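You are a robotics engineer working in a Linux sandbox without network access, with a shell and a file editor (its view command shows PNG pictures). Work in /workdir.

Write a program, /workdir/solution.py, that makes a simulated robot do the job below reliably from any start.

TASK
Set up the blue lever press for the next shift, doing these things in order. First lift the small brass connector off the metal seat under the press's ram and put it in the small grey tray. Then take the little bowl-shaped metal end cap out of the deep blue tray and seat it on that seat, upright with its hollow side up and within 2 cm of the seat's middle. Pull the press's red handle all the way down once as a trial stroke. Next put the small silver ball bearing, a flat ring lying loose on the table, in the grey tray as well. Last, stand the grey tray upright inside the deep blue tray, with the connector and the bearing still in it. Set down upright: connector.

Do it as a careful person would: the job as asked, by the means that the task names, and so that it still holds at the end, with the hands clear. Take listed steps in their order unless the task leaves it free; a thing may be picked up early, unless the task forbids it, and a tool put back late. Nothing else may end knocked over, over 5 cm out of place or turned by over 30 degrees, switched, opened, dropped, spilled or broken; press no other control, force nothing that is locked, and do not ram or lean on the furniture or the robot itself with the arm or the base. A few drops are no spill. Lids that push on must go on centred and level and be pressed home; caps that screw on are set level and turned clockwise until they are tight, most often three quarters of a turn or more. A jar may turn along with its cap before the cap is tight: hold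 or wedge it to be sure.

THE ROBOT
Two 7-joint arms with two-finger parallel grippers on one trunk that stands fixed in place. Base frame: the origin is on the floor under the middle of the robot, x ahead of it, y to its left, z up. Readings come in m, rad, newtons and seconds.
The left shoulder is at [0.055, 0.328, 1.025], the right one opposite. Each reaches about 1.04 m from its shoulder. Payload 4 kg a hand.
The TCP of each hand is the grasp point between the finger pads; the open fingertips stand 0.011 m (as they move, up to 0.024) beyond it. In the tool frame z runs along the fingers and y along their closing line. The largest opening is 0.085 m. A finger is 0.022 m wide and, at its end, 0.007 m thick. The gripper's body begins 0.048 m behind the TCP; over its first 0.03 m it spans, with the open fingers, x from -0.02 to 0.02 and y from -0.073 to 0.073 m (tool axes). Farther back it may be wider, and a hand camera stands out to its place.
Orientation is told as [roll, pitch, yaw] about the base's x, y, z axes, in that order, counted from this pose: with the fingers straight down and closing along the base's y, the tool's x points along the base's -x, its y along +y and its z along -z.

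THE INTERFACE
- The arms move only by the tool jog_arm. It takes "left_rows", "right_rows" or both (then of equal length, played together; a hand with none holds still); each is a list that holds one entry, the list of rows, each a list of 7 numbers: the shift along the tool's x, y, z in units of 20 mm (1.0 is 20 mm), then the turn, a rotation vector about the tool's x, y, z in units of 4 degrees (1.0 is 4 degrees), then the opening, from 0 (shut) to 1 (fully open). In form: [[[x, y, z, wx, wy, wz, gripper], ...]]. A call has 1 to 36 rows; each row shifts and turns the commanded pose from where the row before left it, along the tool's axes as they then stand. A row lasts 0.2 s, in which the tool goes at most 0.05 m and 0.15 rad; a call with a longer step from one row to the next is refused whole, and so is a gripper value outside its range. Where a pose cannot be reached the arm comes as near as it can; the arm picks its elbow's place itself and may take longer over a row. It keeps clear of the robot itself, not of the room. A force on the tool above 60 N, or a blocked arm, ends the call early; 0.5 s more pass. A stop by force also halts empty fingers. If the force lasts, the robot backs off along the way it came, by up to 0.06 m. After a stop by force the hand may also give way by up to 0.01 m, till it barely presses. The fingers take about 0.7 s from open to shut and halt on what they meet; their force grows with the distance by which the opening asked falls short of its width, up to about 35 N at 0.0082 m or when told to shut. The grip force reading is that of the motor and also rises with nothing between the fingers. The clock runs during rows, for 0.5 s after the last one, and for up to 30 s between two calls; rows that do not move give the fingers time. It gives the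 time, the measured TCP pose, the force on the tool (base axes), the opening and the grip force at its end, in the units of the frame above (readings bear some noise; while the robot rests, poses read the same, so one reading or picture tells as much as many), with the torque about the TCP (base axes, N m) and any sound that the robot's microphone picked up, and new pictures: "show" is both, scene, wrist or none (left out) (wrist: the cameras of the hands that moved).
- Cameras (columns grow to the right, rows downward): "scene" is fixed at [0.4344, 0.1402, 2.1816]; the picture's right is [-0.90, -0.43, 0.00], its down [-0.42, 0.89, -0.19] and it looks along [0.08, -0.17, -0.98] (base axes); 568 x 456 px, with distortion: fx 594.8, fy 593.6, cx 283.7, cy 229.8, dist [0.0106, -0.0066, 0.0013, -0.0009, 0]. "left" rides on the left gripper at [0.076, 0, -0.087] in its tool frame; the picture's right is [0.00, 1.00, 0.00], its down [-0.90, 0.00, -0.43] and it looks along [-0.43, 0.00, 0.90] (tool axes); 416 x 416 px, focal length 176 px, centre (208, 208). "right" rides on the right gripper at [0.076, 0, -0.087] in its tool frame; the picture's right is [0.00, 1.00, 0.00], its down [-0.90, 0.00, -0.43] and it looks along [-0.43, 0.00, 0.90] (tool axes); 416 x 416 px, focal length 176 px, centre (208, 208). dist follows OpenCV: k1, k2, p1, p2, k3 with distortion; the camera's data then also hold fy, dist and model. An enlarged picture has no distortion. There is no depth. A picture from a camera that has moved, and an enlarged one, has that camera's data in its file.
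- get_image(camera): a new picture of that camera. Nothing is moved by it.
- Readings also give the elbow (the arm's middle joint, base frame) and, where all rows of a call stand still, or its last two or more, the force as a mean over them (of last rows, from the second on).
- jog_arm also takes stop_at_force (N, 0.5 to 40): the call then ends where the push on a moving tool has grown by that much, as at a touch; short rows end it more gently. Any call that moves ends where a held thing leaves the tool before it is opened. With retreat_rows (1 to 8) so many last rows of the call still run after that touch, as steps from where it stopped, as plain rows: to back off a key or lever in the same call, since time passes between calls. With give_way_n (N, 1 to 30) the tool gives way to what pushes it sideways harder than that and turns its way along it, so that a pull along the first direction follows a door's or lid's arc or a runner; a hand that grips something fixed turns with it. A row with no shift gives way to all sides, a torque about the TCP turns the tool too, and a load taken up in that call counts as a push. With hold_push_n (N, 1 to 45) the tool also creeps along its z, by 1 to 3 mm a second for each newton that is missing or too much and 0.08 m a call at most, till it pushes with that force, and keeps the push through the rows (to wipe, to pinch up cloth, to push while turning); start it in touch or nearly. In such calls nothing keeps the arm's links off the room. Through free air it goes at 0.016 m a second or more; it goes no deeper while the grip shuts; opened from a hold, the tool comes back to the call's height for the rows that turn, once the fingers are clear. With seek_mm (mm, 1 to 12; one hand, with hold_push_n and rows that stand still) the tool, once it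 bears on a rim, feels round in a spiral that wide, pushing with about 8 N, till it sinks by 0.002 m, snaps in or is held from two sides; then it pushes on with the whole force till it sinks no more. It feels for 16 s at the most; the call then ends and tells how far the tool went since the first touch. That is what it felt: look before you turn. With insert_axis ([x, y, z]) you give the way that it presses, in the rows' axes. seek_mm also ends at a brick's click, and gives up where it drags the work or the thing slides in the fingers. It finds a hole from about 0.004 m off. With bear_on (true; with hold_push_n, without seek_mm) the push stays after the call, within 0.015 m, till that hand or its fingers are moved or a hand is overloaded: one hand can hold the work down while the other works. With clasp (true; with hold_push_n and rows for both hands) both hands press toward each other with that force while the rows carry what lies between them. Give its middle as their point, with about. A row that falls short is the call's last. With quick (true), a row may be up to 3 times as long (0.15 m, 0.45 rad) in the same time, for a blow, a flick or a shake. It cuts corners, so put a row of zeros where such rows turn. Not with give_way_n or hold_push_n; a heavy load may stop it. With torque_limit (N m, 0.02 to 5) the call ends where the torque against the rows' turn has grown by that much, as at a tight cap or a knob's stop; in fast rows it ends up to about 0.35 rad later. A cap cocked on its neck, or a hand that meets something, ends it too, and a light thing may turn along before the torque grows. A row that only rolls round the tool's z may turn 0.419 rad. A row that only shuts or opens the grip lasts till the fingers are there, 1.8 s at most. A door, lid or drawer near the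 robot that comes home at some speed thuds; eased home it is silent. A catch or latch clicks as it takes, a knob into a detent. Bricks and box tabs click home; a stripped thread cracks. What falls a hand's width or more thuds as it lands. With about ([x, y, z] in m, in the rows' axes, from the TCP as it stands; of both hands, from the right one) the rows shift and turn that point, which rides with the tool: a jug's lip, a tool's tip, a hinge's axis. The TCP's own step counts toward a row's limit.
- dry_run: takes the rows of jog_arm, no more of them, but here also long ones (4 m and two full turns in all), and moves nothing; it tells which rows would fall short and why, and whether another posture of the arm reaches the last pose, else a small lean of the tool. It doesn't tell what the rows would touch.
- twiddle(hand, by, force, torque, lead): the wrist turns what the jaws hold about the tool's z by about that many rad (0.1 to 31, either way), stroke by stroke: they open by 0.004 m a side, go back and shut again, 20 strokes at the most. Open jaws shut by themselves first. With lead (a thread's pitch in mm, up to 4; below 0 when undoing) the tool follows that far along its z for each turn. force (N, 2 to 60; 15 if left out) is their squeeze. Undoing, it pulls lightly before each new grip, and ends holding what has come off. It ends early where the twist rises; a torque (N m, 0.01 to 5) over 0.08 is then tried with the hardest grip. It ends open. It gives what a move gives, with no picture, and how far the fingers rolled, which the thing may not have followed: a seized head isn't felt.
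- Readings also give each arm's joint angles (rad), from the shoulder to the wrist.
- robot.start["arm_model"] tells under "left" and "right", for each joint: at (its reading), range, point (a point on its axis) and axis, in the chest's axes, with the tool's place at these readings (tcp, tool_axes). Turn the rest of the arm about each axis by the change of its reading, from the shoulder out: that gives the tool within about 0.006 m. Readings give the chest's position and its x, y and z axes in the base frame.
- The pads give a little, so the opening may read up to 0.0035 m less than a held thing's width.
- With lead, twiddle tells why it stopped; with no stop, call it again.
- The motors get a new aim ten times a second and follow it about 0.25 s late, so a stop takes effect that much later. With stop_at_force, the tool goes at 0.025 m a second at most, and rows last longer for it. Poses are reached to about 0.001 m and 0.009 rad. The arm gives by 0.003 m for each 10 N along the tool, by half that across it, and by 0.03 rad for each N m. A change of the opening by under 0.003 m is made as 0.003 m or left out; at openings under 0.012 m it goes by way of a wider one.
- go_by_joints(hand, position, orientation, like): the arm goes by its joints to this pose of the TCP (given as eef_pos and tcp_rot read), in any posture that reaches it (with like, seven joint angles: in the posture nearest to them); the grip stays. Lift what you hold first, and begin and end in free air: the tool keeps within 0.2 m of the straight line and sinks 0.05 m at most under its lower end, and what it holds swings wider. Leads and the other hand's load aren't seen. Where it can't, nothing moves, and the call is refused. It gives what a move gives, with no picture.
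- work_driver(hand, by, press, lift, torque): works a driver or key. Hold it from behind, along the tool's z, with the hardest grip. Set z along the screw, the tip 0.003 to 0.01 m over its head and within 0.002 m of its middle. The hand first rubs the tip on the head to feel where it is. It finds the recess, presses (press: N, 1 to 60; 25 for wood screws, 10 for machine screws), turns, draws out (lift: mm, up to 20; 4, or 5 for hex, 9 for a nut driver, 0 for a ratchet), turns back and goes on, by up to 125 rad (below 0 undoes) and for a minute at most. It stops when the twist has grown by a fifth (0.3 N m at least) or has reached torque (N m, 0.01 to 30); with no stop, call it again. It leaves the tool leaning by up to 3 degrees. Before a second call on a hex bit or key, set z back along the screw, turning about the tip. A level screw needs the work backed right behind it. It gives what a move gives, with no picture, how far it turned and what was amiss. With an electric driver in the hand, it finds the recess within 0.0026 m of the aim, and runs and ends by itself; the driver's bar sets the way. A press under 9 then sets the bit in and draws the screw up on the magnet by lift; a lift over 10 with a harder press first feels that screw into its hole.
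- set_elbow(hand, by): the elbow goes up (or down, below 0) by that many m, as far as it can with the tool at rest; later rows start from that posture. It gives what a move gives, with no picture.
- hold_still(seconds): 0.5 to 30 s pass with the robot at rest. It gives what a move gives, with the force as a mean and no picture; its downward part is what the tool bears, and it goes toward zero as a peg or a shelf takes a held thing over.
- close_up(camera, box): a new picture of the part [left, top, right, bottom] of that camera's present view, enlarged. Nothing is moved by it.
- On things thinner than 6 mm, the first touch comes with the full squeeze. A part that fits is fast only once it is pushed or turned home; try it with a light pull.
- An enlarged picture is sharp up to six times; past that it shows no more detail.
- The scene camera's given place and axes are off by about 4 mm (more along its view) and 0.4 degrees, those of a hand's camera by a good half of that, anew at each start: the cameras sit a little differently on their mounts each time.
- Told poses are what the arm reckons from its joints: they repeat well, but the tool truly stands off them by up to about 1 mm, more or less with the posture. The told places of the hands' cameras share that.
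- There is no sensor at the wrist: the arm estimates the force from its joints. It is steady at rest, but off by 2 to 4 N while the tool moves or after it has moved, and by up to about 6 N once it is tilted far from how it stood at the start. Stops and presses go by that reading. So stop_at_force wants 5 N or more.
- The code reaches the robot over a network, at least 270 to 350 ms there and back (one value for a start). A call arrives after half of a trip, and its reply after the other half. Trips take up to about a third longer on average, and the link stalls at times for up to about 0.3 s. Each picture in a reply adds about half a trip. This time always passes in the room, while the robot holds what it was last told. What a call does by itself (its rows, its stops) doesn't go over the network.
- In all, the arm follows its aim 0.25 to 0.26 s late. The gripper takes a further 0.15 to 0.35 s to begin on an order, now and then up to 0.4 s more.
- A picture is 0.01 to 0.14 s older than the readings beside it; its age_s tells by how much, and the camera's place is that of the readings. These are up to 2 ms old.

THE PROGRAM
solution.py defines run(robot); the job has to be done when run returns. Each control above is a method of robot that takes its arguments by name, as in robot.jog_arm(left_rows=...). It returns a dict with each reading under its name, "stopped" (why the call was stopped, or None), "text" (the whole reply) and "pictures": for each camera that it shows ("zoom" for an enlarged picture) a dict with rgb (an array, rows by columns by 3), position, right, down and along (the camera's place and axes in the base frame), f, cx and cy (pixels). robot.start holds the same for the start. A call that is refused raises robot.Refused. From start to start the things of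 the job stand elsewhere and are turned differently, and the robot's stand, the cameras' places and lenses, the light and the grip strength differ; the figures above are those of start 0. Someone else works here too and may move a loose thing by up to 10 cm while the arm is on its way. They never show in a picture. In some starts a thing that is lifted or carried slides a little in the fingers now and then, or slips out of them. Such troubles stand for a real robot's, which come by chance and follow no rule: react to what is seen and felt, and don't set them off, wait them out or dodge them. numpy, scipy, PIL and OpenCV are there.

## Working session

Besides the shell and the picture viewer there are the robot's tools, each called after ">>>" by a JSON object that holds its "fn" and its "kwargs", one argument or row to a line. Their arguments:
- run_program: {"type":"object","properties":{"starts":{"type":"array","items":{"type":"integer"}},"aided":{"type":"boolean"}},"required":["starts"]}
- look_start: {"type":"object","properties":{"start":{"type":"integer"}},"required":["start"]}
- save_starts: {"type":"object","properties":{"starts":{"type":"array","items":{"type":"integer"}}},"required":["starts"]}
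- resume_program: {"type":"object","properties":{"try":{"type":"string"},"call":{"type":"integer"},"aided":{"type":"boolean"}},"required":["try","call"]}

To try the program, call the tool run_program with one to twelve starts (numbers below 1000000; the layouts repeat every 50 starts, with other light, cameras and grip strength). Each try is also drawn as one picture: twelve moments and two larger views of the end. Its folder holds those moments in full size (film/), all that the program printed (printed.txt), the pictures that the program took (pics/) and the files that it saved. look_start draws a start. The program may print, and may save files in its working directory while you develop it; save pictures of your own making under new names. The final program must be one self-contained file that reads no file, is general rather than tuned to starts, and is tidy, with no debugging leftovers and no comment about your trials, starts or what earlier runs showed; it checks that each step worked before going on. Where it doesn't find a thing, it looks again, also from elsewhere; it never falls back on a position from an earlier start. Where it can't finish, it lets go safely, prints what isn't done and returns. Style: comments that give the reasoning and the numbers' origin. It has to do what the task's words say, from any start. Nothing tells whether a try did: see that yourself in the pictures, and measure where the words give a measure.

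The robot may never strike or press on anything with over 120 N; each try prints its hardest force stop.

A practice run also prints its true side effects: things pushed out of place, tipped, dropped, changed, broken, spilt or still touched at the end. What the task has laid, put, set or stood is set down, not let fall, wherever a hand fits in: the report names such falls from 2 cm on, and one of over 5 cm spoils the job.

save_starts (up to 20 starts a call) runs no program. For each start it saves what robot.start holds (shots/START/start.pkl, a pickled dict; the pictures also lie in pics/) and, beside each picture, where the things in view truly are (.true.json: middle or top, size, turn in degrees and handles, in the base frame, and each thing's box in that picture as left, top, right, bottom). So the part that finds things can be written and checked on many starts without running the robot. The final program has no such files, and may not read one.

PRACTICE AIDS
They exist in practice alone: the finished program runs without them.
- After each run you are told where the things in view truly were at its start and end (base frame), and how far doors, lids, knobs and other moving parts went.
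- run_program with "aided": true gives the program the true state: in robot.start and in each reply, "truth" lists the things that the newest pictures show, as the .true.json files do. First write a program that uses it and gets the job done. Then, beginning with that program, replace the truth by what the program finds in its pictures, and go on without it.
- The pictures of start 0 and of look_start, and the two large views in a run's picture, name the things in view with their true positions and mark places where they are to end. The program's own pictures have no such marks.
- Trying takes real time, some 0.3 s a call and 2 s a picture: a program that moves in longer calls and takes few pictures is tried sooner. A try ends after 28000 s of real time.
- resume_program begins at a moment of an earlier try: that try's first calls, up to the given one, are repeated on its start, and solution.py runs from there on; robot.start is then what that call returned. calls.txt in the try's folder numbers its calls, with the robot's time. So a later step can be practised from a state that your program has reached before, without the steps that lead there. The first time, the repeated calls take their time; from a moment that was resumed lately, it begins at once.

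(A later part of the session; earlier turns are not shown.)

```bash
cd /workdir/dev; cat p4_plan.py
```

```text
# ---------------------------------------------------------------------------
# Planning.  A leg takes a thing up with one grip and sets it down elsewhere.
# The ram leaves room only for a leaning hand and the deep tray only for an
# upright one, so a thing may need a stop on the table between two legs.
# ---------------------------------------------------------------------------
Grip = namedtuple("Grip", "tool bite cost")   # tool: the hand's pose in the thing's axes
# approach and retreat are the empty hand's corners, carry those from the lift to the set-down.
Leg = namedtuple("Leg", "hand grip joints approach carry retreat cost final")

# What the jaws may take: its width, the openings with which it is approached and let go, and the
# heights between which the pads bear on it.
Bite = namedtuple("Bite", "width wide loose low top")
BITES = {
    "connector": Bite(0.011, 0.032, 0.024, 0.012, 0.036),    # the barb, above the hexagon
    "cap": Bite(0.048, 0.058, 0.058, 0.001, 0.007),          # the flange; the cup tapers and squeezes out
    "cap on the seat": Bite(0.038, 0.080, 0.070, 0.009, 0.016),   # the cup, as the rim hides the flange
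    "bearing": Bite(0.022, 0.042, 0.032, 0.0, 0.004),        # right down, or a pad may ride up over it
    "grey": Bite(0.017, 0.036, 0.025, 0.033, 0.045),         # the lip of a wall
    "upturned flange": Bite(0.047, 0.064, 0.064, 0.008, 0.016),
    "lying barb": Bite(0.011, 0.026, 0.024, 0.0015, 0.013),
    "lying hexagon": Bite(0.023, 0.036, 0.034, 0.004, 0.016),
    "fingertip": Bite(0.0, 0.0, 0.0, 0.002, 0.003),          # shut, just over a thing's top
}
LOOK_GAP = 0.04      # the last look is taken this far before a grip or a set-down
TIGHT_ROOM = 0.003   # least gap at a grip or a set-down; the grey tray in the blue one leaves 4.5 mm
CARRY_ROOM = 0.025
SPINS = standing(np.radians(np.arange(0, 360, 10))[:, None] * UP)


def pad_points(width):
    tip = tip_reach(width)
    return grid(np.linspace(-PAD_HALF, PAD_HALF, 23), [0.0], np.linspace(tip - PAD_LONG, tip, 38))


def level_grips(kind, frames=SPINS[:1], extra_cost=0.0):
    """Grips that close along a frame's y and put the middle of what the pads cover on its z axis."""
    bite, grips = BITES[kind], []
    for lean, camera_up in itertools.product(np.radians([0, 10, 20, 30, 40, 45, 50, 55, 60, 65]), (False, True)):
        R = leaning(0.0, lean, camera_up)
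        face = pad_points(bite.width) @ R.T
        rise = bite.low - face[:, 2].min() - (0.5 * PAD_HALF * np.sin(lean) if kind == "grey" else 0.0)
        tool = pose(R, [-face[face[:, 2] + rise < bite.top, 0].mean(), 0.0, rise])
        # An upright hand bites best, and a camera under a leaning hand sees things too flatly.
        cost = 0.6 * lean if camera_up else 1.2 * lean + 5 * max(0.0, lean - 0.4)
        cost += extra_cost + 4 * lean * (kind == "bearing")   # so flat a thing gets only a leaning pad's corner
        grips += [Grip(frame @ tool, bite, cost) for frame in frames]
    return grips


def cup_grips():
    """The pads reach 3 mm farther than usual: from behind its middle they would squeeze the tapered cup out."""
    return level_grips("cap on the seat", standing([(0.003, 0, 0)]))


def grips_on(bench, name):
    fallen = not upright(bench.things[name])
    if name == "grey":
        x, y = TRAY_HALF[name] - TRAY_RIM / 2
        return level_grips(name, standing([(-x, 0, np.pi / 2), (-x, 0, -np.pi / 2), (0, -y, 0), (0, -y, np.pi)]))
    if name == "cap" and not fallen and off_seat(bench) < SEAT_HALF:
        return cup_grips()
    if not fallen:
        return level_grips(name)
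    floor = np.linalg.inv(FALLEN[name])
    if name == "cap":
        return level_grips("upturned flange", [floor])
    # Only a grip from the barb's tip can stand the connector up.  The other fetches it out of a tray.
    grips = level_grips("lying hexagon", floor @ standing([(-0.012, 0, 0)]), 1.0)
    for grip in level_grips("lying barb", floor @ standing([(0, 0, np.pi)])):
        spare = apply(grip.tool, pad_points(grip.bite.width))[:, 2].min() - BITES[name].low
        grips.append(grip._replace(tool=shifted(grip.tool, -spare * floor[:3, 0] / floor[2, 0])))
    return grips


def alike(name, poses):
    """All the poses in which a thing looks the same."""
    return (poses.reshape(-1, 1, 4, 4) @ (SPINS[::18] if name in TRAY_HALF else SPINS)).reshape(-1, 4, 4)


def riders(bench, name):
    """The thing and whatever lies in it."""
    if name not in TRAY_HALF or name not in bench.things:
        return [name]
    return [name] + [n for n in bench.things if n not in (name, "blue") and lies_in(bench, n, name)]


def lies_in(bench, name, tray):
    local = apply(np.linalg.inv(bench.things[tray]), bench.things[name][:3, 3])
    return bool(np.all(np.abs(local[:2]) < TRAY_HALF[tray] - TRAY_RIM + 0.005) and local[2] > 0)


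def off_seat(bench):
    return np.linalg.norm((bench.things["cap"] - bench.press)[:2, 3])


def in_press(bench, tools):
    local = (tools[..., :2, 3] - bench.press[:2, 3]) @ bench.press[:2, :2]
    return np.all(np.abs(local) < PLATE_HALF, -1, keepdims=True)


def backed_off(bench, tools, by):
    """Poses on the way out: straight up, but in the press 1 cm up and then back along the fingers."""
    first = min(by, 0.01)
    return shifted(tools, first * UP + (by - first) * np.where(in_press(bench, tools), -tools[..., :3, 2], UP))


def way_out(bench, tool, width, load, room, least):
    """Corners from a grip or a set-down to the nearest pose that has this much room, or None."""
    reaches = np.array([r for r in np.arange(0.01, 0.22, 0.01)])
    poses = np.array([backed_off(bench, tool, r) for r in reaches])
    gaps = bench.room(poses, width, load)
    free = np.flatnonzero((gaps >= room) & (reaches > least - 1e-6))
    return [poses[0], poses[free[0]]] if len(free) and gaps[:free[0] + 1].min() >= TIGHT_ROOM else None


def way_across(bench, A, B, width, load):
    """The lowest clear corners between two poses: straight, over the trays, or round the press's front."""
    top = max(A[2, 3], B[2, 3])
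    middle = pose(turn(rotvec_of(B[:3, :3] @ A[:3, :3].T) / 2) @ A[:3, :3], (A[:3, 3] + B[:3, 3]) / 2)
    for aside, extra in itertools.product((0.0, 0.08, 0.16), (None, 0.0, 0.04, 0.08, 0.12)):
        corners = [shifted(middle, -aside * bench.press[:3, 0])]
        if extra is not None:
            corners = [shifted(T, (top + extra - T[2, 3]) * UP) for T in (A, corners[0], B)]
        path = through([A, *corners, B], 0.02, 0.15)
        if all(bench.room(part, width, load).min() >= CARRY_ROOM - 0.004 for part in (path[::4], path)):
            return corners
    return None


def best_posture(rig, hand, path, bench, joints=None):
    """The joint angles from which the arm best follows a path, and a cost; None if it cannot."""
    arm = rig.arms[hand]
    starts = arm.postures(path[0]) if joints is None else joints[None]
    least = JOINT_SLACK if joints is None else min(JOINT_SLACK, arm.slack(joints) / 2)
    if not len(starts) or arm.stretch(path).max() > 0.985:
        return None
    q, good = arm.track(starts, path)
    slack = arm.slack(q).min(1)
    good &= slack > least
    if not good.any():
        return None
    q, slack = q[good], slack[good]
    room = rig.arm_room(hand, q[:, ::2].reshape(-1, 7), bench).reshape(len(q), -1).min(1)
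    # Joints that race mean a nearly straight wrist or shoulder, where the prediction is poor.
    racing = np.abs(np.diff(q, axis=1)).max((1, 2))
    cost = (ramp(slack, 0.45, JOINT_SLACK) + ramp(room, 0.06, 0.01) + 2 * ramp(racing, 0.2, 0.5)
            + 0.04 * np.abs(q[:, 0] - rig.joints(hand)).sum(1) + np.where((room < 0.01) | (racing > 0.5), np.inf, 0))
    return (q[cost.argmin(), 0], cost.min()) if np.isfinite(cost.min()) else None


def end_costs(rig, bench, name, things, grip, width, load):
    """For each hand, the cost of holding a thing at each of these poses; infinite where it cannot."""
    tools = things @ grip.tool
    stretch = {hand: arm.stretch(tools) for hand, arm in rig.arms.items()}
    costs = {hand: np.where((s > 0.3) & (s < 0.97), ramp(s, 0.85, 0.97) + ramp(s, 0.5, 0.3), np.inf)
             for hand, s in stretch.items()}
    near = np.isfinite(np.minimum(*costs.values())) & (np.abs(tools[:, 2, 1]) < 0.1) & (tools[:, 2, 2] < -0.3)
    shared = np.full(len(tools), np.inf)
    if near.any():
        room = bench.room(tools[near], width, load)
        # Fingers may come near the floor, but not under the thing's lowest point.
        lowest = apply(things[near], thing_cloud(name))[..., 2].min(1)
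        room[apply(tools[near], hand_cloud(width)[0])[..., 2].min(1) < lowest] = 0.0
        sight = bench.sight(apply(backed_off(bench, tools[near], LOOK_GAP), CAMERA_AT), things[near, :3, 3])
        shared[near] = np.where(room < TIGHT_ROOM, np.inf, 2 * ramp(room, 0.014, 0.0) + ramp(sight, 0.012, 0.0))
    for T in bench.spurned:   # a grip within 2 cm and 25 degrees of one that failed is likely to fail too
        shared += 2 * ((np.linalg.norm(tools[:, :3, 3] - T[:3, 3], axis=1) < 0.02)
                       & ((tools[:, :3, :3] * T[:3, :3]).sum((1, 2)) > 1 + 2 * np.cos(np.radians(25))))
    return {hand: cost + shared for hand, cost in costs.items()}


def off_walls(clear, name, T, near):
    """The shift of 6 mm that takes a thing farthest from the walls round it; none unless one is this near."""
    shifts = np.concatenate([np.zeros((1, 3)), circle(0.006, 0.0, 32)])
    gaps = clear.gap(apply(T, thing_cloud(name)) + shifts[:, None] + 0.015 * UP)
    return shifts[gaps.argmax() if gaps[0] < near else 0]


def plan_leg(rig, bench, name, goals, goal_costs, held=None, patience=40):
    """The best leg to one of the goal poses, or None.  held: (hand, grip) if the thing is in a hand."""
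    grips = [held[1]] if held else grips_on(bench, name)
    clear = bench.without(*riders(bench, name))
    around = bench if name == "grey" else clear
    sources = alike(name, bench.things[name])
    if name == "bearing" and not held:   # by a wall the fingers come down 6 mm off it, and then feel their way up to it
        sources = shifted(sources, off_walls(clear, name, sources[0], 0.009))
    options = []
    for grip in grips:
        load = apply(np.linalg.inv(grip.tool), thing_cloud(name))
        if held:
            sources = (rig.aim[held[0]] @ np.linalg.inv(grip.tool))[None]
            takes = {held[0]: np.zeros(1)}
        else:
            takes = end_costs(rig, around, name, sources, grip, grip.bite.wide, None)
        if not any(np.isfinite(cost).any() for cost in takes.values()):
            continue
        puts = end_costs(rig, clear, name, goals, grip, grip.bite.loose, load)
        for hand, take in takes.items():
            # The first joint turns the hand for free as it sweeps from one place to the other.
            def twist(poses):
                out = poses[:, :2, 3] - rig.arms[hand].shoulder[:2]
                return np.arctan2(poses[:, 1, 1], poses[:, 0, 1]) - np.arctan2(out[:, 1], out[:, 0])

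            turning = np.abs(wrap(twist(goals @ grip.tool) - twist(sources @ grip.tool)[:, None]))
            cost = grip.cost + take[:, None] + puts[hand] + goal_costs + 0.3 * turning
            # Each further choice with the same hand and grip counts for less, so that others get their turn.
            for rank in range(8):
                i, j = np.unravel_index(cost.argmin(), cost.shape)
                if np.isfinite(cost[i, j]):
                    options.append((cost[i, j], hand, grip, load, sources[i], goals[j]))
                cost[i] += 0.1
                cost[:, j] += 0.1
                cost[i, j] = np.inf

    aside = off_walls(clear, name, sources[0], 0.005)   # a thing is eased off a wall as it is lifted
    best = None
    for cost, hand, grip, load, source, goal in sorted(options, key=lambda option: option[0])[:patience]:
        if best and cost > best.cost - 0.5:
            break
        take, put, (width, wide, loose) = source @ grip.tool, goal @ grip.tool, grip.bite[:3]
        approach = [] if held else way_out(around, take, wide, None, SWING_ROOM + 0.01, 0.10)
        lift = way_out(clear, shifted(take, aside), width, load, CARRY_ROOM, 0.01 if held else LOOK_GAP)
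        # From nearer by, the cap in the hand would hide half of the seat.
        lower = way_out(clear, put, width, load, CARRY_ROOM, LOOK_GAP * (1 + in_press(bench, put)[0]))
        retreat = way_out(clear.having(name, goal) if name == "grey" else clear, put, loose, None, SWING_ROOM + 0.01, 0.10)
        if approach is None or not (lift and lower and retreat):
            continue
        across = way_across(clear, lift[-1], lower[-1], width, load)
        if across is None:
            continue
        approach, carry = [*approach[::-1], take], [*lift, *across, *lower[::-1], put]
        posture = best_posture(rig, hand, through(approach + carry + retreat, 0.04, 0.15), clear,
                               rig.joints(hand) if held else None)
        if posture and (best is None or cost + posture[1] < best.cost):
            best = Leg(hand, grip, posture[0], approach, carry, retreat, cost + posture[1], True)
    return best


def resting_places(rig, bench, name):
    """Free spots on the table, the roomiest and handiest first; each as the poses that fit there."""
    clear = bench.without(*riders(bench, name))
    outline = thing_cloud(name)
    size = np.linalg.norm(outline[:, :2], axis=1).min()
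    local = grid(*(np.arange(a, b, 0.02) for a, b in TABLE_SPAN.T), [TABLE_Z])
    spots = apply(bench.press, local)
    room = clear.distance(spots, TABLE_Z) - size
    far = np.array([np.linalg.norm((spots - arm.shoulder)[:, :2], axis=1) for arm in rig.arms.values()])
    cost = (2 * ramp(room, 0.10, 0.02) + ramp(np.abs(far - 0.6), 0.04, 0.15).sum(0)
            + np.linalg.norm(spots - bench.things[name][:3, 3], axis=1) + ~bench.on_table(spots, size + 0.08)
            + np.where(bench.on_table(spots, size + 0.02) & (room > 0.02), 0.0, np.inf))
    # The cap waits near the press; the tray keeps out of the hand's way to it.
    to_press = np.linalg.norm(local[:, :2], axis=1)
    cost += 3 * ramp(to_press, 0.35, 0.2) if name == "grey" else to_press
    while np.isfinite(cost.min()):
        spot = spots[cost.argmin()]
        poses = pose(bench.press[:3, :3], spot) @ SPINS
        edge = apply(poses, outline)
        fits = bench.on_table(edge, 0.015).all(1) & (clear.gap(edge) > 0.02)
        cost[np.linalg.norm(spots - spot, axis=1) < (0.05 if fits.any() else 0.01)] = np.inf
        if fits.any():
            yield poses[fits]


def plan_transfer(rig, bench, name, held=None, must_stop=False):
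    """The next leg: to the goal if that can be done well, else to a place from which it can."""
    if name == "grey" and lies_in(bench, "cap", "blue"):   # it will be out by the time the tray goes in
        bench = bench.without("cap")
    fallen = not upright(bench.things[name])
    goals = goals_for(bench, name) if not fallen else righting_goals(rig, bench, name)
    best = None if must_stop else plan_leg(rig, bench, name, *goals, held)
    stop_cost = 3.0   # a second grip is worth it only where the direct leg is cramped
    for count, stops in enumerate(itertools.islice(resting_places(rig, bench, name), 25)):
        if best and (count >= 3 or best.cost < stop_cost + 1.5 or fallen):
            break
        for stops in (stops[k::3] @ FALLEN[name] for k in range(3)) if fallen else [stops]:
            first = plan_leg(rig, bench, name, stops, 0.0, held, 12 + 4 * count)
            there = first and bench.without(*riders(bench, name)).having(name, first.carry[-1] @ np.linalg.inv(first.grip.tool))
            second = first and plan_leg(rig, there, name, *goals, None, 12)
            if second and (best is None or stop_cost + max(first.cost, second.cost) < best.cost):
                best = first._replace(cost=stop_cost + max(first.cost, second.cost), final=False)
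    return best and best._replace(final=best.final and not fallen)


def goals_for(bench, name):
    """The poses in which a thing may end, and a cost for each."""
    if name == "cap":
        return alike(name, shifted(bench.press, SEAT_Z * UP)), 0.0
    if name == "grey":
        # Off the middle, to leave room at one end for the finger outside the wall.
        return alike(name, bench.things["blue"]) @ pose(p=[0.0227, 0, TRAY_FLOOR]), 0.0
    # The connector keeps off the tray's ends, where a finger will come in to carry the tray.
    x = np.linspace(-0.024, 0.024, 5) if name == "connector" else np.linspace(-0.045, 0.045, 5)
    spots = grid(x, [-0.022, 0.0, 0.022], [TRAY_FLOOR])
    goals = alike(name, bench.things["grey"] @ pose(p=spots))
    return goals, np.repeat(10 * np.linalg.norm(spots[:, :2], axis=1) * (name == "connector"), len(SPINS))


def righting_goals(rig, bench, name):
    """Where a fallen part is set on its foot again, and a cost for each pose."""
    if name == "connector":
        return np.concatenate([SPINS[:0], *itertools.islice(resting_places(rig, bench, name), 4)]), 0.0
    # One grip cannot turn the cap over by more than 130 degrees.  So it is stood on its flange's
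    # edge, well past its balance at 75 degrees, and sinks flat as the fingers open.  This is
    # done at the front of the press's plate, where the hand has room to hang over the edge.
    tilts, flange = np.radians([50, 55, 60]), PART_SHAPE["cap"][0][0]
    on_edge = pose(turn(np.outer(tilts, [0, -1, 0])), np.outer(flange * np.sin(tilts), UP))
    spots = bench.press @ pose(p=grid([-0.05], [-0.10, -0.07, 0.07, 0.10], [PLATE_Z]))
    goals = alike(name, spots)[:, None] @ on_edge
    return goals.reshape(-1, 4, 4), np.tile(6 * (tilts - tilts[0]), len(goals))


def plan_peek(rig, bench, point):
    """The hand and joint angles from which a hand's camera best sees a point."""
    turns = np.concatenate([SPINS @ pose(leaning(0.0, lean, True)) for lean in np.radians([0, 25, 45, 60])])
    tools = np.concatenate([pose(p=point) @ turns @ pose(p=-CAMERA_AT - far * CAMERA_ALONG) for far in (0.26, 0.34)])
    eyes = apply(tools, CAMERA_AT)
    cost = (3 * ramp(bench.sight(eyes, point), 0.04, 0.0) + 2 * np.linalg.norm(eyes - point, axis=1)
            - unit(eyes - point)[:, 2] + np.where(bench.room(tools, MAX_OPENING) > 0.055, 0.0, np.inf))
    options = [(cost[i] + ramp(stretch, 0.85, 0.97) + 0.1 * np.linalg.norm(rig.tool(hand)[:3, 3] - point), hand, i)
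               for hand, arm in rig.arms.items() for i, stretch in enumerate(arm.stretch(tools))
               if 0.4 < stretch < 0.97 and np.isfinite(cost[i])]
    best = None
    for cost, hand, i in sorted(options)[:40]:
        posture = best_posture(rig, hand, tools[[i, i]], bench)
        if posture and (best is None or cost + posture[1] < best[0]):
            best = (cost + posture[1], hand, posture[0])
    if best is None:
        raise Setback("no place to look from was found")
    return best[1:]


GRIP_REACH = 0.285   # where the handle is held, along the lever


def stroke_poses(press, fingers, follow, flip, angles):
    """Tool poses on the handle.  The fingers' direction turns by a share of the lever's turn."""
    z = turn(np.outer(follow * (LEVER_REST - angles), [0, 1, 0])) @ fingers
    along = np.column_stack([-np.sin(angles), np.zeros(len(angles)), np.cos(angles)])
    y = flip * unit(np.cross(z, along))
    return press @ pose(np.stack([np.cross(y, z), y, z], -1), PIVOT + GRIP_REACH * along - 0.006 * z)


def plan_stroke(rig, bench, hands=HANDS):
    """The cost, the hand, its joints before the handle and stroke_poses' settings; None if there is no way.

    The hand comes from the side as far as it can: a finger then lies on top of the
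    handle and presses it down, so the stroke does not depend on friction.
    """
    bench = bench.but(lever=None)
    angles = LEVER_REST + np.linspace(0, LEVER_SWEEP + 0.06, 16)
    lever = np.column_stack([-np.sin(angles), np.zeros(len(angles)), np.cos(angles)]) @ bench.press[:3, :3].T
    options = []
    for hand, side, dip, follow, flip in itertools.product(hands, np.radians([-75, -60, -45, -30, 30, 45, 60, 75]),
                                                           np.radians([-15, 0, 15, 30]), (0.0, 0.3), (1, -1)):
        style = (turn(side * UP) @ [np.cos(dip), 0, -np.sin(dip)], follow, flip)
        arc = stroke_poses(bench.press, *style, angles)
        # Held too aslant, the handle's end would foul the fingers' links.
        slant = np.abs((arc[:, :3, 2] * lever).sum(1)).max()
        path = np.concatenate([through([arc[0] @ pose(p=-0.10 * UP), arc[0]]), arc[1:]])
        stretch = rig.arms[hand].stretch(path).max()
        if slant < 0.65 and stretch < 0.97:
            options.append((2 * np.cos(side) + slant + ramp(stretch, 0.85, 0.97), hand, style, path))
    best = None
    for cost, hand, style, path in sorted(options, key=lambda option: option[0]):
        if best and cost > best[0] - 0.2:
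            break
        if bench.room(path[-1:], 2 * HANDLE_RADIUS)[0] > 0.02 and bench.room(path[:-8], MAX_OPENING).min() > CARRY_ROOM:
            posture = best_posture(rig, hand, path, bench)
            if posture and (best is None or cost + posture[1] < best[0]):
                best = (cost + posture[1], hand, posture[0], style)
    return best


FORK = 0.029   # an opening that clears the ram by 3.5 mm a side and overlaps the cap's top by as much


def plan_stripping(rig, bench):
    """The stroke's plan, and for the other hand its joints, its waiting pose and its pose over the cap.

    The ram is a tight fit in the cap and would take it up along with it.  So the other
    hand's fingertips straddle the ram, 1 mm over the cap, while the ram is drawn out.
    """
    down = bench.without("cap").but(lever=LEVER_REST + LEVER_SWEEP)
    tips = np.array([[x, 0, tip_reach(FORK)] for x in (-PAD_HALF, PAD_HALF)])
    forks = []
    for lean, camera_up in itertools.product(np.radians(np.arange(50, 76, 2.5)), (True, False)):
        R = leaning(0.0, lean, camera_up)
        lowest = min(tips @ R.T, key=lambda tip: tip[2])
        forks.append(bench.press @ SPINS @ pose(R, (SEAT_Z + height_of("cap") + 0.001) * UP - lowest))
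    forks = np.concatenate(forks)
    forks = forks[down.room(forks, FORK) > 0.002]
    waits = backed_off(bench, forks, 0.07)
    room = down.room(waits, FORK)
    options = [(2 * ramp(room[i], 0.035, 0.01) + ramp(stretch, 0.85, 0.97) + (forks[i, 2, 0] < 0), hand, i)
               for hand, arm in rig.arms.items() for i, stretch in enumerate(arm.stretch(forks))
               if 0.3 < stretch < 0.975 and room[i] > 0.01]
    alone = {hand: plan_stroke(rig, bench, [hand]) for hand in HANDS}
    best = None
    for cost, hand, i in sorted(option for option in options if alone[TWIN[option[1]]])[:60]:
        if best and cost + alone[TWIN[hand]][0] > best[0] - 0.5:
            continue
        path = through([waits[i], backed_off(bench, forks[i], 0.01), forks[i]])
        posture = best_posture(rig, hand, path, down)
        if posture:
            q = rig.arms[hand].track(posture[0][None], path)[0][0]
            both = np.concatenate([rig.as_guest(hand, q[0]), rig.as_guest(hand, q[-1])])
            stroke = plan_stroke(rig, bench.but(guest=both), [TWIN[hand]])
            if stroke and (best is None or cost + posture[1] + stroke[0] < best[0]):
                best = (cost + posture[1] + stroke[0], stroke, (q[0], forks[i]))
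    return best and best[1:]


HANGING_Z = RAM_Z - 0.013   # the foot of a cap that is stuck on the raised ram


def hangs(bench, name):
    return name == "cap" and bench.things[name][2, 3] > (SEAT_Z + HANGING_Z) / 2


def plan_short_leg(rig, clear, name, grips, goals, goal_costs, shift):
    """A leg whose carry is just this shift, ending at one of the goal poses; or None."""
    options = []
    for grip in grips:
        take, put = (end_costs(rig, clear, name, shifted(goals, by), grip, grip.bite.wide, None) for by in (-shift, 0))
        options += [(cost, hand, grip, goal @ grip.tool) for hand in HANDS
                    for cost, goal in zip(grip.cost + goal_costs + take[hand] + put[hand], goals) if np.isfinite(cost)]
    for cost, hand, grip, put in sorted(options, key=lambda option: option[0])[:60]:
        take = shifted(put, -shift)
        approach = way_out(clear, take, grip.bite.wide, None, SWING_ROOM + 0.01, 0.10)
        retreat = way_out(clear, put, grip.bite.loose, None, SWING_ROOM + 0.01, 0.10)
        if approach and retreat:
            approach = [*approach[::-1], take]
            posture = best_posture(rig, hand, through([*approach, put, *retreat], 0.04, 0.15), clear)
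            if posture:
                return Leg(hand, grip, posture[0], approach, [put], retreat, cost, False)
    return None


def plan_unhanging(rig, bench):
    """A leg that draws the cap down off the ram, backs off for a look, and puts it on the seat."""
    fall = (SEAT_Z - HANGING_Z) * UP
    leg = plan_short_leg(rig, bench.without("cap"), "cap", level_grips("cap"), *goals_for(bench, "cap"), fall)
    if leg is None:
        return None
    put = leg.carry[-1]
    carry = [shifted(put, -0.7 * fall), backed_off(bench, put, 2 * LOOK_GAP), backed_off(bench, put, 0.01), put]
    return leg._replace(carry=carry, final=True)


def plan_centring(rig, bench):
    """A leg that slides the cap to the seat's middle: sideways as the jaws shut, and then along them."""
    leg = plan_short_leg(rig, bench.without("cap"), "cap", cup_grips(), *goals_for(bench, "cap"), 0 * UP)
    if leg is None:
        return None
    ahead = unit(np.cross(leg.carry[-1][:3, 1], UP))
    off = ahead * (ahead @ (bench.things["cap"] - bench.press)[:3, 3])
    return leg._replace(approach=[shifted(T, off) for T in leg.approach])


def wall_gap(bench, name):
    return bench.without(name).gap(apply(bench.things[name], thing_cloud(name)) + 0.015 * UP)


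def plan_drag(rig, bench, name):
    """A leg in which the shut fingertips bear on a part's top and draw it away from the walls round it."""
    clear, T = bench.without(name), bench.things[name]
    outline = apply(T, thing_cloud(name))
    # The hexagon's middle is the only place where a lying connector can be pressed on.
    top = np.array([*apply(T, 0.005 * UP)[:2], outline[:, 2].max()])
    ways = circle(1.0, 0.0, 24)
    gaps = np.array([clear.gap(outline + far * ways[:, None] + 0.015 * UP) for far in (0.008, 0.016, 0.03)])
    stays_up = (clear.level((top + 0.045 * ways)[:, :2]) == clear.level(top[None, :2])) & clear.on_table(top + 0.1 * ways)
    way = ways[(gaps.sum(0) + stays_up).argmax()]
    # Pressed on too near its leading edge, the part would tip.
    leads = np.array([0.0, 0.003, 0.006])
    goals = (pose(bench.press[:3, :3], top + np.outer(0.03 + leads, way))[:, None] @ SPINS).reshape(-1, 4, 4)
    return plan_short_leg(rig, clear, name, level_grips("fingertip"), goals, np.repeat(100 * leads, len(SPINS)), 0.03 * way)
```

```bash
cd /workdir/dev; cat p5_job.py
```

```text
# ---------------------------------------------------------------------------
# The job.  It keeps a record of where everything is, always does the first
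# step that the record shows to be open, and corrects the record by looking.
# ---------------------------------------------------------------------------
STEPS = {"connector": "the connector stands in the grey tray", "cap": "the cap is on the seat",
         "stroke": "the trial stroke is made", "bearing": "the bearing is in the grey tray",
         "grey": "the grey tray stands in the blue one"}
HOME = {"connector": "grey", "bearing": "grey", "grey": "blue", "cap": "seat"}
# The least score at which a fit counts as the thing.
SURE = {"press": 0.4, "seat": 0.25, "blue": 0.38, "grey": 0.32, "cap": 0.28, "bearing": 0.28, "connector": 0.3}
MOST_SLIDES = 3
CRAMPED = 7.5          # the cost of a leg above which a part is first drawn into the open
MOVED_BY = 0.12        # someone may move a thing by 10 cm
CAP_CENTRED = 0.0018   # from 2 mm off it may lie on the pocket's rim, or stop the ram short
CAP_SEATED = 0.012     # the 2 cm that are asked, less what the scene camera may be off


class Job:
    def __init__(self, robot):
        self.rig = Rig(robot)
        self.eyes = Eyes(self.rig)
        self.bench = None
        self.held = None        # (name, hand, grip) while something is carried
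        self.doubted = {"cap", "bearing"}   # things to be looked for before the next plan
        self.fell = set()       # things that slipped and have not been set down by hand since
        self.slides = Counter()   # how often each part has been slid since it was last lifted
        self.pressed = False    # the ram has been down since the cap was last seen
        self.stroked = self.tray_handy = self.tray_shifted = False

    # ----- looking ---------------------------------------------------------
    def seat(self):
        return self.bench.press[:3, 3] + SEAT_Z * UP

    def record(self, name, T):
        """Notes a new pose; what lies in a tray has gone along with it."""
        if name in TRAY_HALF and name in self.bench.things:
            change = T @ np.linalg.inv(self.bench.things[name])
            for rider in riders(self.bench, name)[1:]:
                self.record(rider, change @ self.bench.things[rider])
        # A round part is given the press's turn, so that grips square to the press are among those tried.
        round_part = name in PART_SHAPE and upright(T)
        self.bench.things[name] = pose(self.bench.press[:3, :3], T[:3, 3]) if round_part else T

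    def around(self, name):
        """The bench without this thing, and without the parts whose places are in doubt."""
        return self.bench.without(*riders(self.bench, name), *self.doubted.intersection(PART_SHAPE))

    def fit(self, view, name, spots, share=1.0):
        """Looks for a thing resting at any of these spots, and records it if it scores this share of SURE."""
        clear = self.around(name)
        spots = np.column_stack([spots[:, :2], clear.level(spots[:, :2])])
        fits = []
        for part in (spots[spots[:, 2] < PLATE_Z], spots[spots[:, 2] >= PLATE_Z]):
            if len(part):
                fits.append(find_thing(view.down_to(part[:, 2].max() + height_of(name), clear), name, part))
        T, score, _ = max(fits, key=lambda fit: fit[1])
        if score < share * SURE[name]:
            return False
        if name in TRAY_HALF and name in self.bench.things:   # its two ends look alike
            T = max(alike(name, T), key=lambda same: same[:3, 0] @ self.bench.things[name][:3, 0])
        self.record(name, T)
        return True

    def view(self, camera, centre=None, radius=0.0):
        view = self.eyes.view(camera, centre, radius)
        if self.held:
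            name, hand, grip = self.held
            view.hide(apply(self.rig.tool(hand) @ np.linalg.inv(grip.tool), thing_cloud(name)), 0.002)
        return view

    def see(self, camera, name, reach):
        """Whether a thing is seen within reach of its place on record."""
        middle = middle_of(name, self.bench.things[name])
        view = self.view(camera, middle, reach + radius_of(name) + 0.008)
        return self.fit(view, name, disc(middle, reach, SEARCH[name][0]))

    def see_seat(self, hand, reach):
        """Whether a near look shows the seat; the press's place is then corrected by it."""
        press = self.bench.press
        view = self.view(hand, self.seat(), reach + 0.05).down_to(SEAT_Z + SEAT_RIM, self.bench)
        T, score, _ = search(view, "seat", disc(press[:3, 3], reach, SEARCH["seat"][0]), [pose(press[:3, :3])])
        if score >= SURE["seat"]:
            self.bench.press = T
        return score >= SURE["seat"]

    def peek(self, point):
        hand, joints = plan_peek(self.rig, self.bench, point)
        self.rig.go(hand, joints, self.bench)
        self.rig.grip(hand, MAX_OPENING)
        return hand

    def park(self):
        for hand in sorted(HANDS, key=lambda hand: -self.rig.tool(hand)[2, 3]):   # the upper hand first
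            self.rig.park(hand, self.bench)

    def hunt(self, name, near=None):
        """Searches the whole table, with the scene camera first and a hand's where that cannot see."""
        self.park()
        clear = self.around(name)
        spots = apply(clear.press, grid(*(np.arange(a, b, SEARCH[name][0]) for a, b in TABLE_SPAN.T), [0.0]))
        spots[:, 2] = clear.level(spots[:, :2])
        whole = self.view("scene")
        if name in PART_SHAPE:   # too small to be sure of in the whole picture
            spots = spots[clear.distance(spots + 0.006 * UP, spots[:, 2]) > 0.005]
        elif self.fit(whole, name, spots):
            return
        near = spots.mean(0) if near is None else near
        from_above = whole.down_to(TABLE_Z + 0.02, clear).shows(spots) & (name in PART_SHAPE)
        unseen = np.ones(len(spots), bool)
        for _ in range(24):
            spot = spots[(np.linalg.norm(spots - near, axis=1) + 0.4 * ~from_above + 9 * ~unseen).argmin()]
            apart = np.linalg.norm(spots - spot, axis=1)
            if from_above[apart.argmin()]:
                self.park()
                camera, view = "scene", self.view("scene", spot, 0.16)
                from_above &= apart > 0.14
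            else:
                camera = self.peek(spot)
                view = self.view(camera)
                unseen &= apart > 0.04
            # A likely match in the wide picture has to be borne out by an enlarged one.
            if self.fit(view, name, spots[apart < 0.2], 0.8 if name in PART_SHAPE else 1.0) and self.see(camera, name, 0.02):
                return
            unseen &= ~(view.down_to(TABLE_Z + 0.02, clear).shows(spots, 0.015) & (apart < 0.2))
            if not unseen.any():
                break
        raise Setback(f"the {name} was not found")

    def check_trays(self):
        """Looks with the scene camera whether a tray has been moved, and then puts its record right."""
        whole, moved = self.view("scene"), False
        for name in [n for n in TRAY_HALF if not (self.held and self.held[0] == n)]:
            before = self.bench.things[name]
            clear = self.bench.without(*riders(self.bench, name))
            T, score, seen = polish(whole.down_to(before[2, 3] + height_of(name), clear), name, before, 0.004)
            if seen > 0.5 and (score < SURE[name] or np.linalg.norm(T[:3, 3] - before[:3, 3]) > 0.014):
                moved |= self.fit(whole, name, disc(before[:3, 3], MOVED_BY, SEARCH[name][0]))
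        if moved:
            raise Setback("a tray has been moved")

    def survey(self):
        for hand in HANDS:   # this leads away from the table, so it needs no knowledge of it
            self.rig.swing(hand, [self.rig.parked[hand]])
        press, score, _ = find_press(self.view("scene"))
        if score < SURE["press"]:
            raise Setback("the press was not found")
        self.bench = Bench(press)
        for name in TRAY_HALF:
            self.hunt(name)
        # The scene camera may be 15 mm off, but alike for all things: the seat tells by how much.
        hand = self.peek(self.seat())
        if not self.see_seat(hand, 0.03):
            raise Setback("the seat was not seen")
        shift = self.bench.press[:3, 3] - press[:3, 3]
        self.eyes.scene_shift += shift
        self.bench.things = {name: shifted(T, shift) for name, T in self.bench.things.items()}
        self.record("connector", pose(p=self.seat()))
        if not self.see(hand, "connector", 0.03):
            self.doubted.add("connector")

    def find(self, name):
        """Makes sure of where a thing is now."""
        things, under_ram = self.bench.things, name == "cap" and self.pressed
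        if name not in things:
            self.hunt(name, things["blue"][:3, 3] if name == "cap" else None)
        elif not (under_ram or self.see("scene", name, 0.015)):
            self.hunt(name, things[name][:3, 3])
        # Only a near look tells whether the cap is centred, or has gone up with the ram.
        if under_ram or name == "cap" and not self.stroked and off_seat(self.bench) < SEAT_HALF:
            hand = self.peek(self.seat())
            self.see_seat(hand, 0.008)
            if not self.see(hand, name, CAP_SEATED) and under_ram:
                self.record(name, shifted(self.bench.press, HANGING_Z * UP))
            self.pressed = False

    def follow(self, hand, name):
        """Looks at a thing from the hand.  Returns the small correction to its pose on record."""
        if name == "seat":   # it is fixed, so if it is hidden now the last look still holds
            before = self.seat()
            self.see_seat(hand, 0.008)
            return pose(p=self.seat() - before)
        before = self.bench.things[name]
        if not (self.see(hand, name, 0.015) or self.see(hand, name, MOVED_BY)):
            middle = middle_of(name, before)
            if name in PART_SHAPE and not self.view(hand).down_to(middle[2], self.around(name)).shows(middle[None], 0.005):
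                return np.eye(4)   # a wall or a finger is in the way, so the last look has to do
            self.doubted.add(name)
            raise Setback(f"the {name} is not where it was")
        change = self.bench.things[name] @ np.linalg.inv(before)
        outline = apply(before, thing_cloud(name))
        if np.linalg.norm(apply(change, outline) - outline, axis=1).max() > 0.015:
            raise Setback(f"the {name} has been moved")
        return change

    def in_hand(self):
        """The grip as the hand's camera sees it, since the thing may have slid between the fingers."""
        name, hand, grip = self.held
        tool = self.rig.tool(hand)
        guess = tool @ np.linalg.inv(grip.tool)
        view = self.eyes.view(hand, guess[:3, 3], radius_of(name) + 0.012)
        T, score, _ = search(view, name, disc(guess[:3, 3], 0.010, SEARCH[name][0]), [pose(guess[:3, :3])])
        # Its size in the picture tells how far along the line of sight it is.
        sight = T[:3, 3] + height_of(name) * UP - view.origin
        T, score, _ = max((polish(view, name, shifted(T, sight * drop / -sight[2]), 0.0)
                           for drop in np.arange(-0.002, 0.0071, 0.001)), key=lambda fit: fit[1])
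        return np.linalg.inv(T) @ tool if score > SURE[name] else grip.tool

    def done(self, step):
        if step == "stroke":
            return self.stroked
        T = self.bench.things.get(step)
        if T is None or not upright(T) or step in self.fell or (self.held and self.held[0] == step):
            return False
        if step == "cap":   # if sliding has not centred it, it is left where it is
            within = CAP_SEATED if self.stroked or self.slides[step] >= MOST_SLIDES else CAP_CENTRED
            return off_seat(self.bench) < within and not hangs(self.bench, step)
        return lies_in(self.bench, step, HOME[step])

    # ----- handling --------------------------------------------------------
    def holds(self, hand, width):
        # The pads give, so the opening reads up to 3.5 mm less than the thing's width.
        return -0.0045 < self.rig.opening(hand) - width < 0.003

    def reach_for(self, name, leg, landmark):
        """Brings the open fingers round a thing, with a look at the landmark from afar and one from near by."""
        rig, hand, tool, bite = self.rig, leg.hand, leg.approach[-1], leg.grip.bite
        rig.grip(hand, max(bite.wide, 0.05))   # wide enough for the camera to see past the fingers
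        rig.go(hand, leg.joints, self.bench)
        self.check_trays()
        for gap in (LOOK_GAP, 0.0):
            tool = self.follow(hand, landmark) @ tool
            around = self.bench if name == "grey" else self.bench.without(name)
            if around.room(tool[None], bite.wide)[0] < TIGHT_ROOM / 2:
                raise Setback(f"the grip on the {name} is too cramped")
            if gap:
                rig.grip(hand, bite.wide)
                rig.move(hand, backed_off(self.bench, tool, gap), step=0.012)
        if rig.blocked(hand, backed_off(self.bench, tool, 0.01), 8, 0.005) or rig.blocked(hand, tool, 8, 0.003):
            self.give_up_grip(name, tool, f"the fingers met something on the way to the {name}")
        return tool

    def give_up_grip(self, name, tool, why):
        self.doubted.add(name)
        self.bench.spurned.append(tool)
        raise Setback(why)

    def take(self, name, leg):
        rig, hand = self.rig, leg.hand
        tool = self.reach_for(name, leg, "seat" if hangs(self.bench, name) else name)
        short = (self.bench.things[name] - tool @ np.linalg.inv(leg.grip.tool))[:3, 3]
        if name == "bearing" and np.linalg.norm(short) > 0.003:   # the fingers have come down clear of a wall
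            rig.blocked(hand, shifted(tool, short), 6, 0.001)
        rig.grip(hand, 0.0)
        if not self.holds(hand, leg.grip.bite.width):
            self.give_up_grip(name, tool, f"the grip on the {name} missed")
        self.held = (name, hand, leg.grip)
        if name == "grey":   # the grip says which of its two like ends is which
            self.bench.things[name] = tool @ np.linalg.inv(leg.grip.tool)
        rig.move(hand, shifted(tool, leg.carry[0][:3, 3] - leg.approach[-1][:3, 3]), step=0.003)

    def put(self, name, leg):
        rig, hand, tool, bite = self.rig, leg.hand, leg.carry[-1], leg.grip.bite
        goal = tool @ np.linalg.inv(leg.grip.tool)
        rig.move(hand, *leg.carry[1:-2], step=0.015)
        self.check_trays()
        if leg.final:
            goal = self.follow(hand, HOME[name]) @ goal
        tool = goal @ (self.in_hand() if leg.final and name in ("cap", "grey") else leg.grip.tool)
        above = backed_off(self.bench, tool, 0.01)
        if in_press(self.bench, tool):
            rig.move(hand, above, step=0.008)
        else:
            rig.move(hand, shifted(above, (rig.aim[hand][2, 3] - above[2, 3]) * UP))
        # The force reading wanders by a few newtons, so a touch counts only when it comes twice.
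        for goal_now, step in ((above, 0.005), (shifted(tool, -0.003 * UP), 0.0015)):
            if rig.feel(hand, goal_now, 6, step) and (rig.aim[hand][2, 3] < tool[2, 3] + 0.001
                                                       or rig.feel(hand, goal_now, 6, 0.0015)):
                break
        if rig.tool(hand)[2, 3] > tool[2, 3] + 0.012:
            raise Setback(f"something is in the way of the {name}")
        if not self.holds(hand, bite.width):
            raise Setback(f"the {name} slipped")
        self.let_go(name, leg, goal)

    def let_go(self, name, leg, T):
        """Leaves a thing at the pose T, and looks whether it has stayed there."""
        rig, hand = self.rig, leg.hand
        rig.grip(hand, leg.grip.bite.loose)
        self.held = None
        self.fell.discard(name)
        self.record(name, T)
        self.doubted.update(riders(self.bench, name))
        drift = rig.aim[hand][:3, 3] - leg.carry[-1][:3, 3]
        rig.move(hand, *[shifted(corner, drift) for corner in leg.retreat], step=0.012)
        rig.grip(hand, 0.07)   # so that the camera sees past the fingers
        if name == "cap" and off_seat(self.bench) < SEAT_HALF:
            self.follow(hand, "seat")
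        self.doubted -= {n for n in riders(self.bench, name) if self.see(hand, n, 0.025)}

    def slide(self, name, leg):
        """Moves a part a short way without lifting it, between the jaws or under their shut tips."""
        rig, hand, shift = self.rig, leg.hand, (leg.carry[-1] - leg.approach[-1])[:3, 3]
        by_tips = leg.grip.bite is BITES["fingertip"]
        tool = self.reach_for(name, leg, name if by_tips else "seat")
        self.doubted.add(name)
        if by_tips:   # the arm gives by 0.3 mm a newton, so 2 mm past the touch keeps up a push of 6 N
            rig.blocked(hand, shifted(tool, -0.012 * UP), 6, 0.001)
            rig.play(hand, [shifted(rig.aim[hand], -0.002 * UP)])
        else:
            rig.grip(hand, leg.grip.bite.width - 0.002)
        rig.feel(hand, shifted(rig.aim[hand], shift), 20, 0.002)
        self.let_go(name, leg, shifted(self.bench.things[name], shift))

    def withdraw(self):
        """After a setback: notes whether the load is lost, and brings the hands out into the open."""
        rig = self.rig
        if self.held and not self.holds(self.held[1], self.held[2].bite.width):
            name, hand, grip = self.held
            T = rig.tool(hand) @ np.linalg.inv(grip.tool)
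            floor = self.around(name).level(T[None, :2, 3])[0]
            self.record(name, standing(place_of(T), floor))
            self.doubted.update(riders(self.bench, name))
            if T[2, 3] > floor + 0.015:   # even if it has fallen into its place, it is set down again by hand
                self.fell.add(name)
            self.held = None
        for hand in HANDS:
            rig.aim[hand] = rig.tool(hand)
            if self.held and self.held[1] == hand:
                continue
            if rig.asked[hand] == 0.0:
                rig.grip(hand, rig.opening(hand) + 0.01)
            poses = np.array([backed_off(self.bench, rig.aim[hand], by) for by in np.arange(0, 0.2, 0.01)])
            free = np.flatnonzero(self.bench.room(poses, rig.asked[hand]) > SWING_ROOM)
            if len(free) and free[0]:
                rig.move(hand, poses[1], poses[free[0]], step=0.012)

    def stroke(self):
        """Pulls the handle down to its stop and leads it back."""
        rig, bench = self.rig, self.bench
        stroke, fork = plan_stripping(rig, bench) or (plan_stroke(rig, bench), None)
        if stroke is None:
            raise Setback("no way to pull the handle was found")
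        hand, joints, style = stroke[1:]
        helper = TWIN[hand]

        def arc(*degrees):
            return stroke_poses(bench.press, *style, LEVER_REST + np.radians(np.arange(*degrees)))

        def swept():
            x, _, z = apply(np.linalg.inv(bench.press) @ rig.tool(hand), 0.006 * UP) - PIVOT
            return np.degrees(np.arctan2(-x, z) - LEVER_REST)

        if fork:
            rig.grip(helper, 0.07)
            rig.go(helper, fork[0], bench)
            waiting, over = rig.aim[helper], self.follow(helper, "seat") @ fork[1]
            self.follow(helper, "cap")
            rig.grip(helper, FORK)
            bench = bench.but(guest=rig.as_guest(helper, rig.joints(helper)))
        rig.grip(hand, MAX_OPENING)
        rig.go(hand, joints, bench)
        rig.move(hand, arc(0, 1)[0], step=0.012)
        try:
            rig.grip(hand, 0.0)
            if not self.holds(hand, 2 * HANDLE_RADIUS):
                raise Setback("the grip on the handle missed")
            self.pressed = True
            self.doubted.add("cap")
            # The ram reaches the cap at about 70 degrees; from there the hand feels for the stop.
            if not rig.play(hand, arc(2, 69, 2)):
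                for _ in range(3):   # friction in the cap may feel like the stop
                    rig.play(hand, arc(swept() + 0.5, 84, 0.5), stop_at_force=18)
                    if swept() > np.degrees(LEVER_SWEEP) - 0.4:
                        break
            self.stroked = swept() > 73 and self.holds(hand, 2 * HANDLE_RADIUS)
            if fork:
                rig.move(helper, backed_off(bench, over, 0.01), step=0.008)
                rig.feel(helper, over, 6, 0.002)
        finally:
            # The lever is sprung: it is led back up, not let fly, and slowly while the ram leaves the cap.
            if self.holds(hand, 2 * HANDLE_RADIUS):
                back = arc(0, max(swept(), 0.1), 0.5)[::-1]
                rig.play(hand, np.concatenate([back[:20], back[20::5], back[-1:]]))
            rig.grip(hand, MAX_OPENING)
            rig.move(hand, rig.aim[hand] @ pose(p=-0.10 * UP), step=0.012)
        if fork:
            rig.move(helper, backed_off(bench, over, 0.01), waiting, step=0.008)
        rig.park(hand, bench)
        if not self.stroked:
            raise Setback("the handle did not go all the way down")

    # ----- deciding --------------------------------------------------------
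    def next_leg(self, step):
        """The thing that has to be moved next for this step, and the leg for it (None if there is none)."""
        rig, bench = self.rig, self.bench
        if self.held:   # it is set down on the table if it is not its turn, or its place has to be searched for
            name = self.held[0]
            return name, plan_transfer(rig, bench, name, self.held[1:], name != step or HOME[name] in self.doubted)
        if hangs(bench, step):
            return step, plan_unhanging(rig, bench)
        if not self.tray_handy:   # if the grey tray needs a stop on its way, it makes that leg while it is empty
            leg = plan_transfer(rig, bench, "grey")
            if leg and not leg.final:
                return "grey", leg
            self.tray_handy = True
        return step, plan_transfer(rig, bench, step)

    def sliding_leg(self, name, leg):
        """A leg that slides a part, where that is called for instead of the lifting leg; else None."""
        bench, T = self.bench, self.bench.things[name]
        if self.held or name not in PART_SHAPE or hangs(bench, name) or self.slides[name] >= MOST_SLIDES:
            return None
        if name == "cap" and upright(T) and off_seat(bench) < 0.015 and name not in self.fell:
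            return plan_centring(self.rig, bench)
        # An upright connector is tall enough to be gripped anywhere, and would only tip.
        # The table's mat holds a part more firmly than the fingertips do; a tray's floor does not.
        slides = (name != "connector" or not upright(T)) and bench.level(T[None, :2, 3])[0] > TABLE_Z
        if slides and (leg is None or leg.cost > CRAMPED) and wall_gap(bench, name) < 0.015:
            return plan_drag(self.rig, bench, name)
        return None

    def move_for(self, step):
        name, leg = self.next_leg(step)
        sliding = self.sliding_leg(name, leg)
        if sliding:
            self.slides[name] += 1
            return self.slide(name, sliding)
        if leg is None and HOME[name] == "grey" and not (self.held or self.tray_shifted):
            self.tray_shifted = True   # it may do with the tray elsewhere
            name, leg = "grey", plan_transfer(self.rig, self.bench, "grey", must_stop=True)
        if leg is None:
            self.doubted.add(name)
            self.fell.discard(name)   # if it fell into its place and cannot be taken again, it stays there
            raise Setback(f"no way to move the {name} was found")
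        if not self.held:
            self.take(name, leg)
        self.slides[name] = 0
        self.put(name, leg)
        self.tray_shifted &= name == "grey"

    def open_steps(self):
        return [step for step in STEPS if self.bench is None or not self.done(step)]

    def advance(self):
        """Does one piece of the first open step.  Returns whether there was any."""
        if self.bench is None or "connector" not in self.bench.things:
            self.survey()
        for name in [n for n in (*TRAY_HALF, *PART_SHAPE) if n in self.doubted and not self.held]:
            self.find(name)
            self.doubted.discard(name)
        steps = self.open_steps()
        if not steps:
            return False
        if steps[0] == "stroke" and not self.held:
            self.stroke()
        else:
            self.move_for(steps[0])
        return True

    def work(self):
        """Goes on until a last look at everything, with the hands away, shows the job done."""
        setbacks, upset, checked = Counter(), False, False
        for _ in range(80):
            try:
                if upset:
                    upset = False
                    self.withdraw()
                if self.advance():
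                    checked = False
                elif checked:
                    return
                else:
                    self.park()
                    self.doubted.update(HOME)
                    checked = True
            except (Setback, self.rig.robot.Refused) as why:
                print(f"{why}; looking again")
                upset = self.bench is not None
                setbacks[str(why)] += 1
                if setbacks[str(why)] > 5:
                    return

    def leave(self):
        """Sets down whatever is still held, and takes the hands away."""
        self.withdraw()
        if self.held:
            name, hand, grip = self.held
            self.rig.feel(hand, shifted(self.rig.aim[hand], -0.3 * UP), 6, 0.004)
            self.rig.grip(hand, grip.bite.loose)
            self.held = None
            self.withdraw()
        self.park()


def run(robot):
    job = Job(robot)
    job.work()
    missing = [STEPS[step] for step in STEPS if step in job.open_steps() or step in job.doubted]
    try:
        if job.bench:
            job.leave()
    except (Setback, robot.Refused) as why:
        print(f"the hands could not be taken away: {why}")
    print("Not done, or not confirmed: " + "; ".join(missing) if missing else "The press is set up.")
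```

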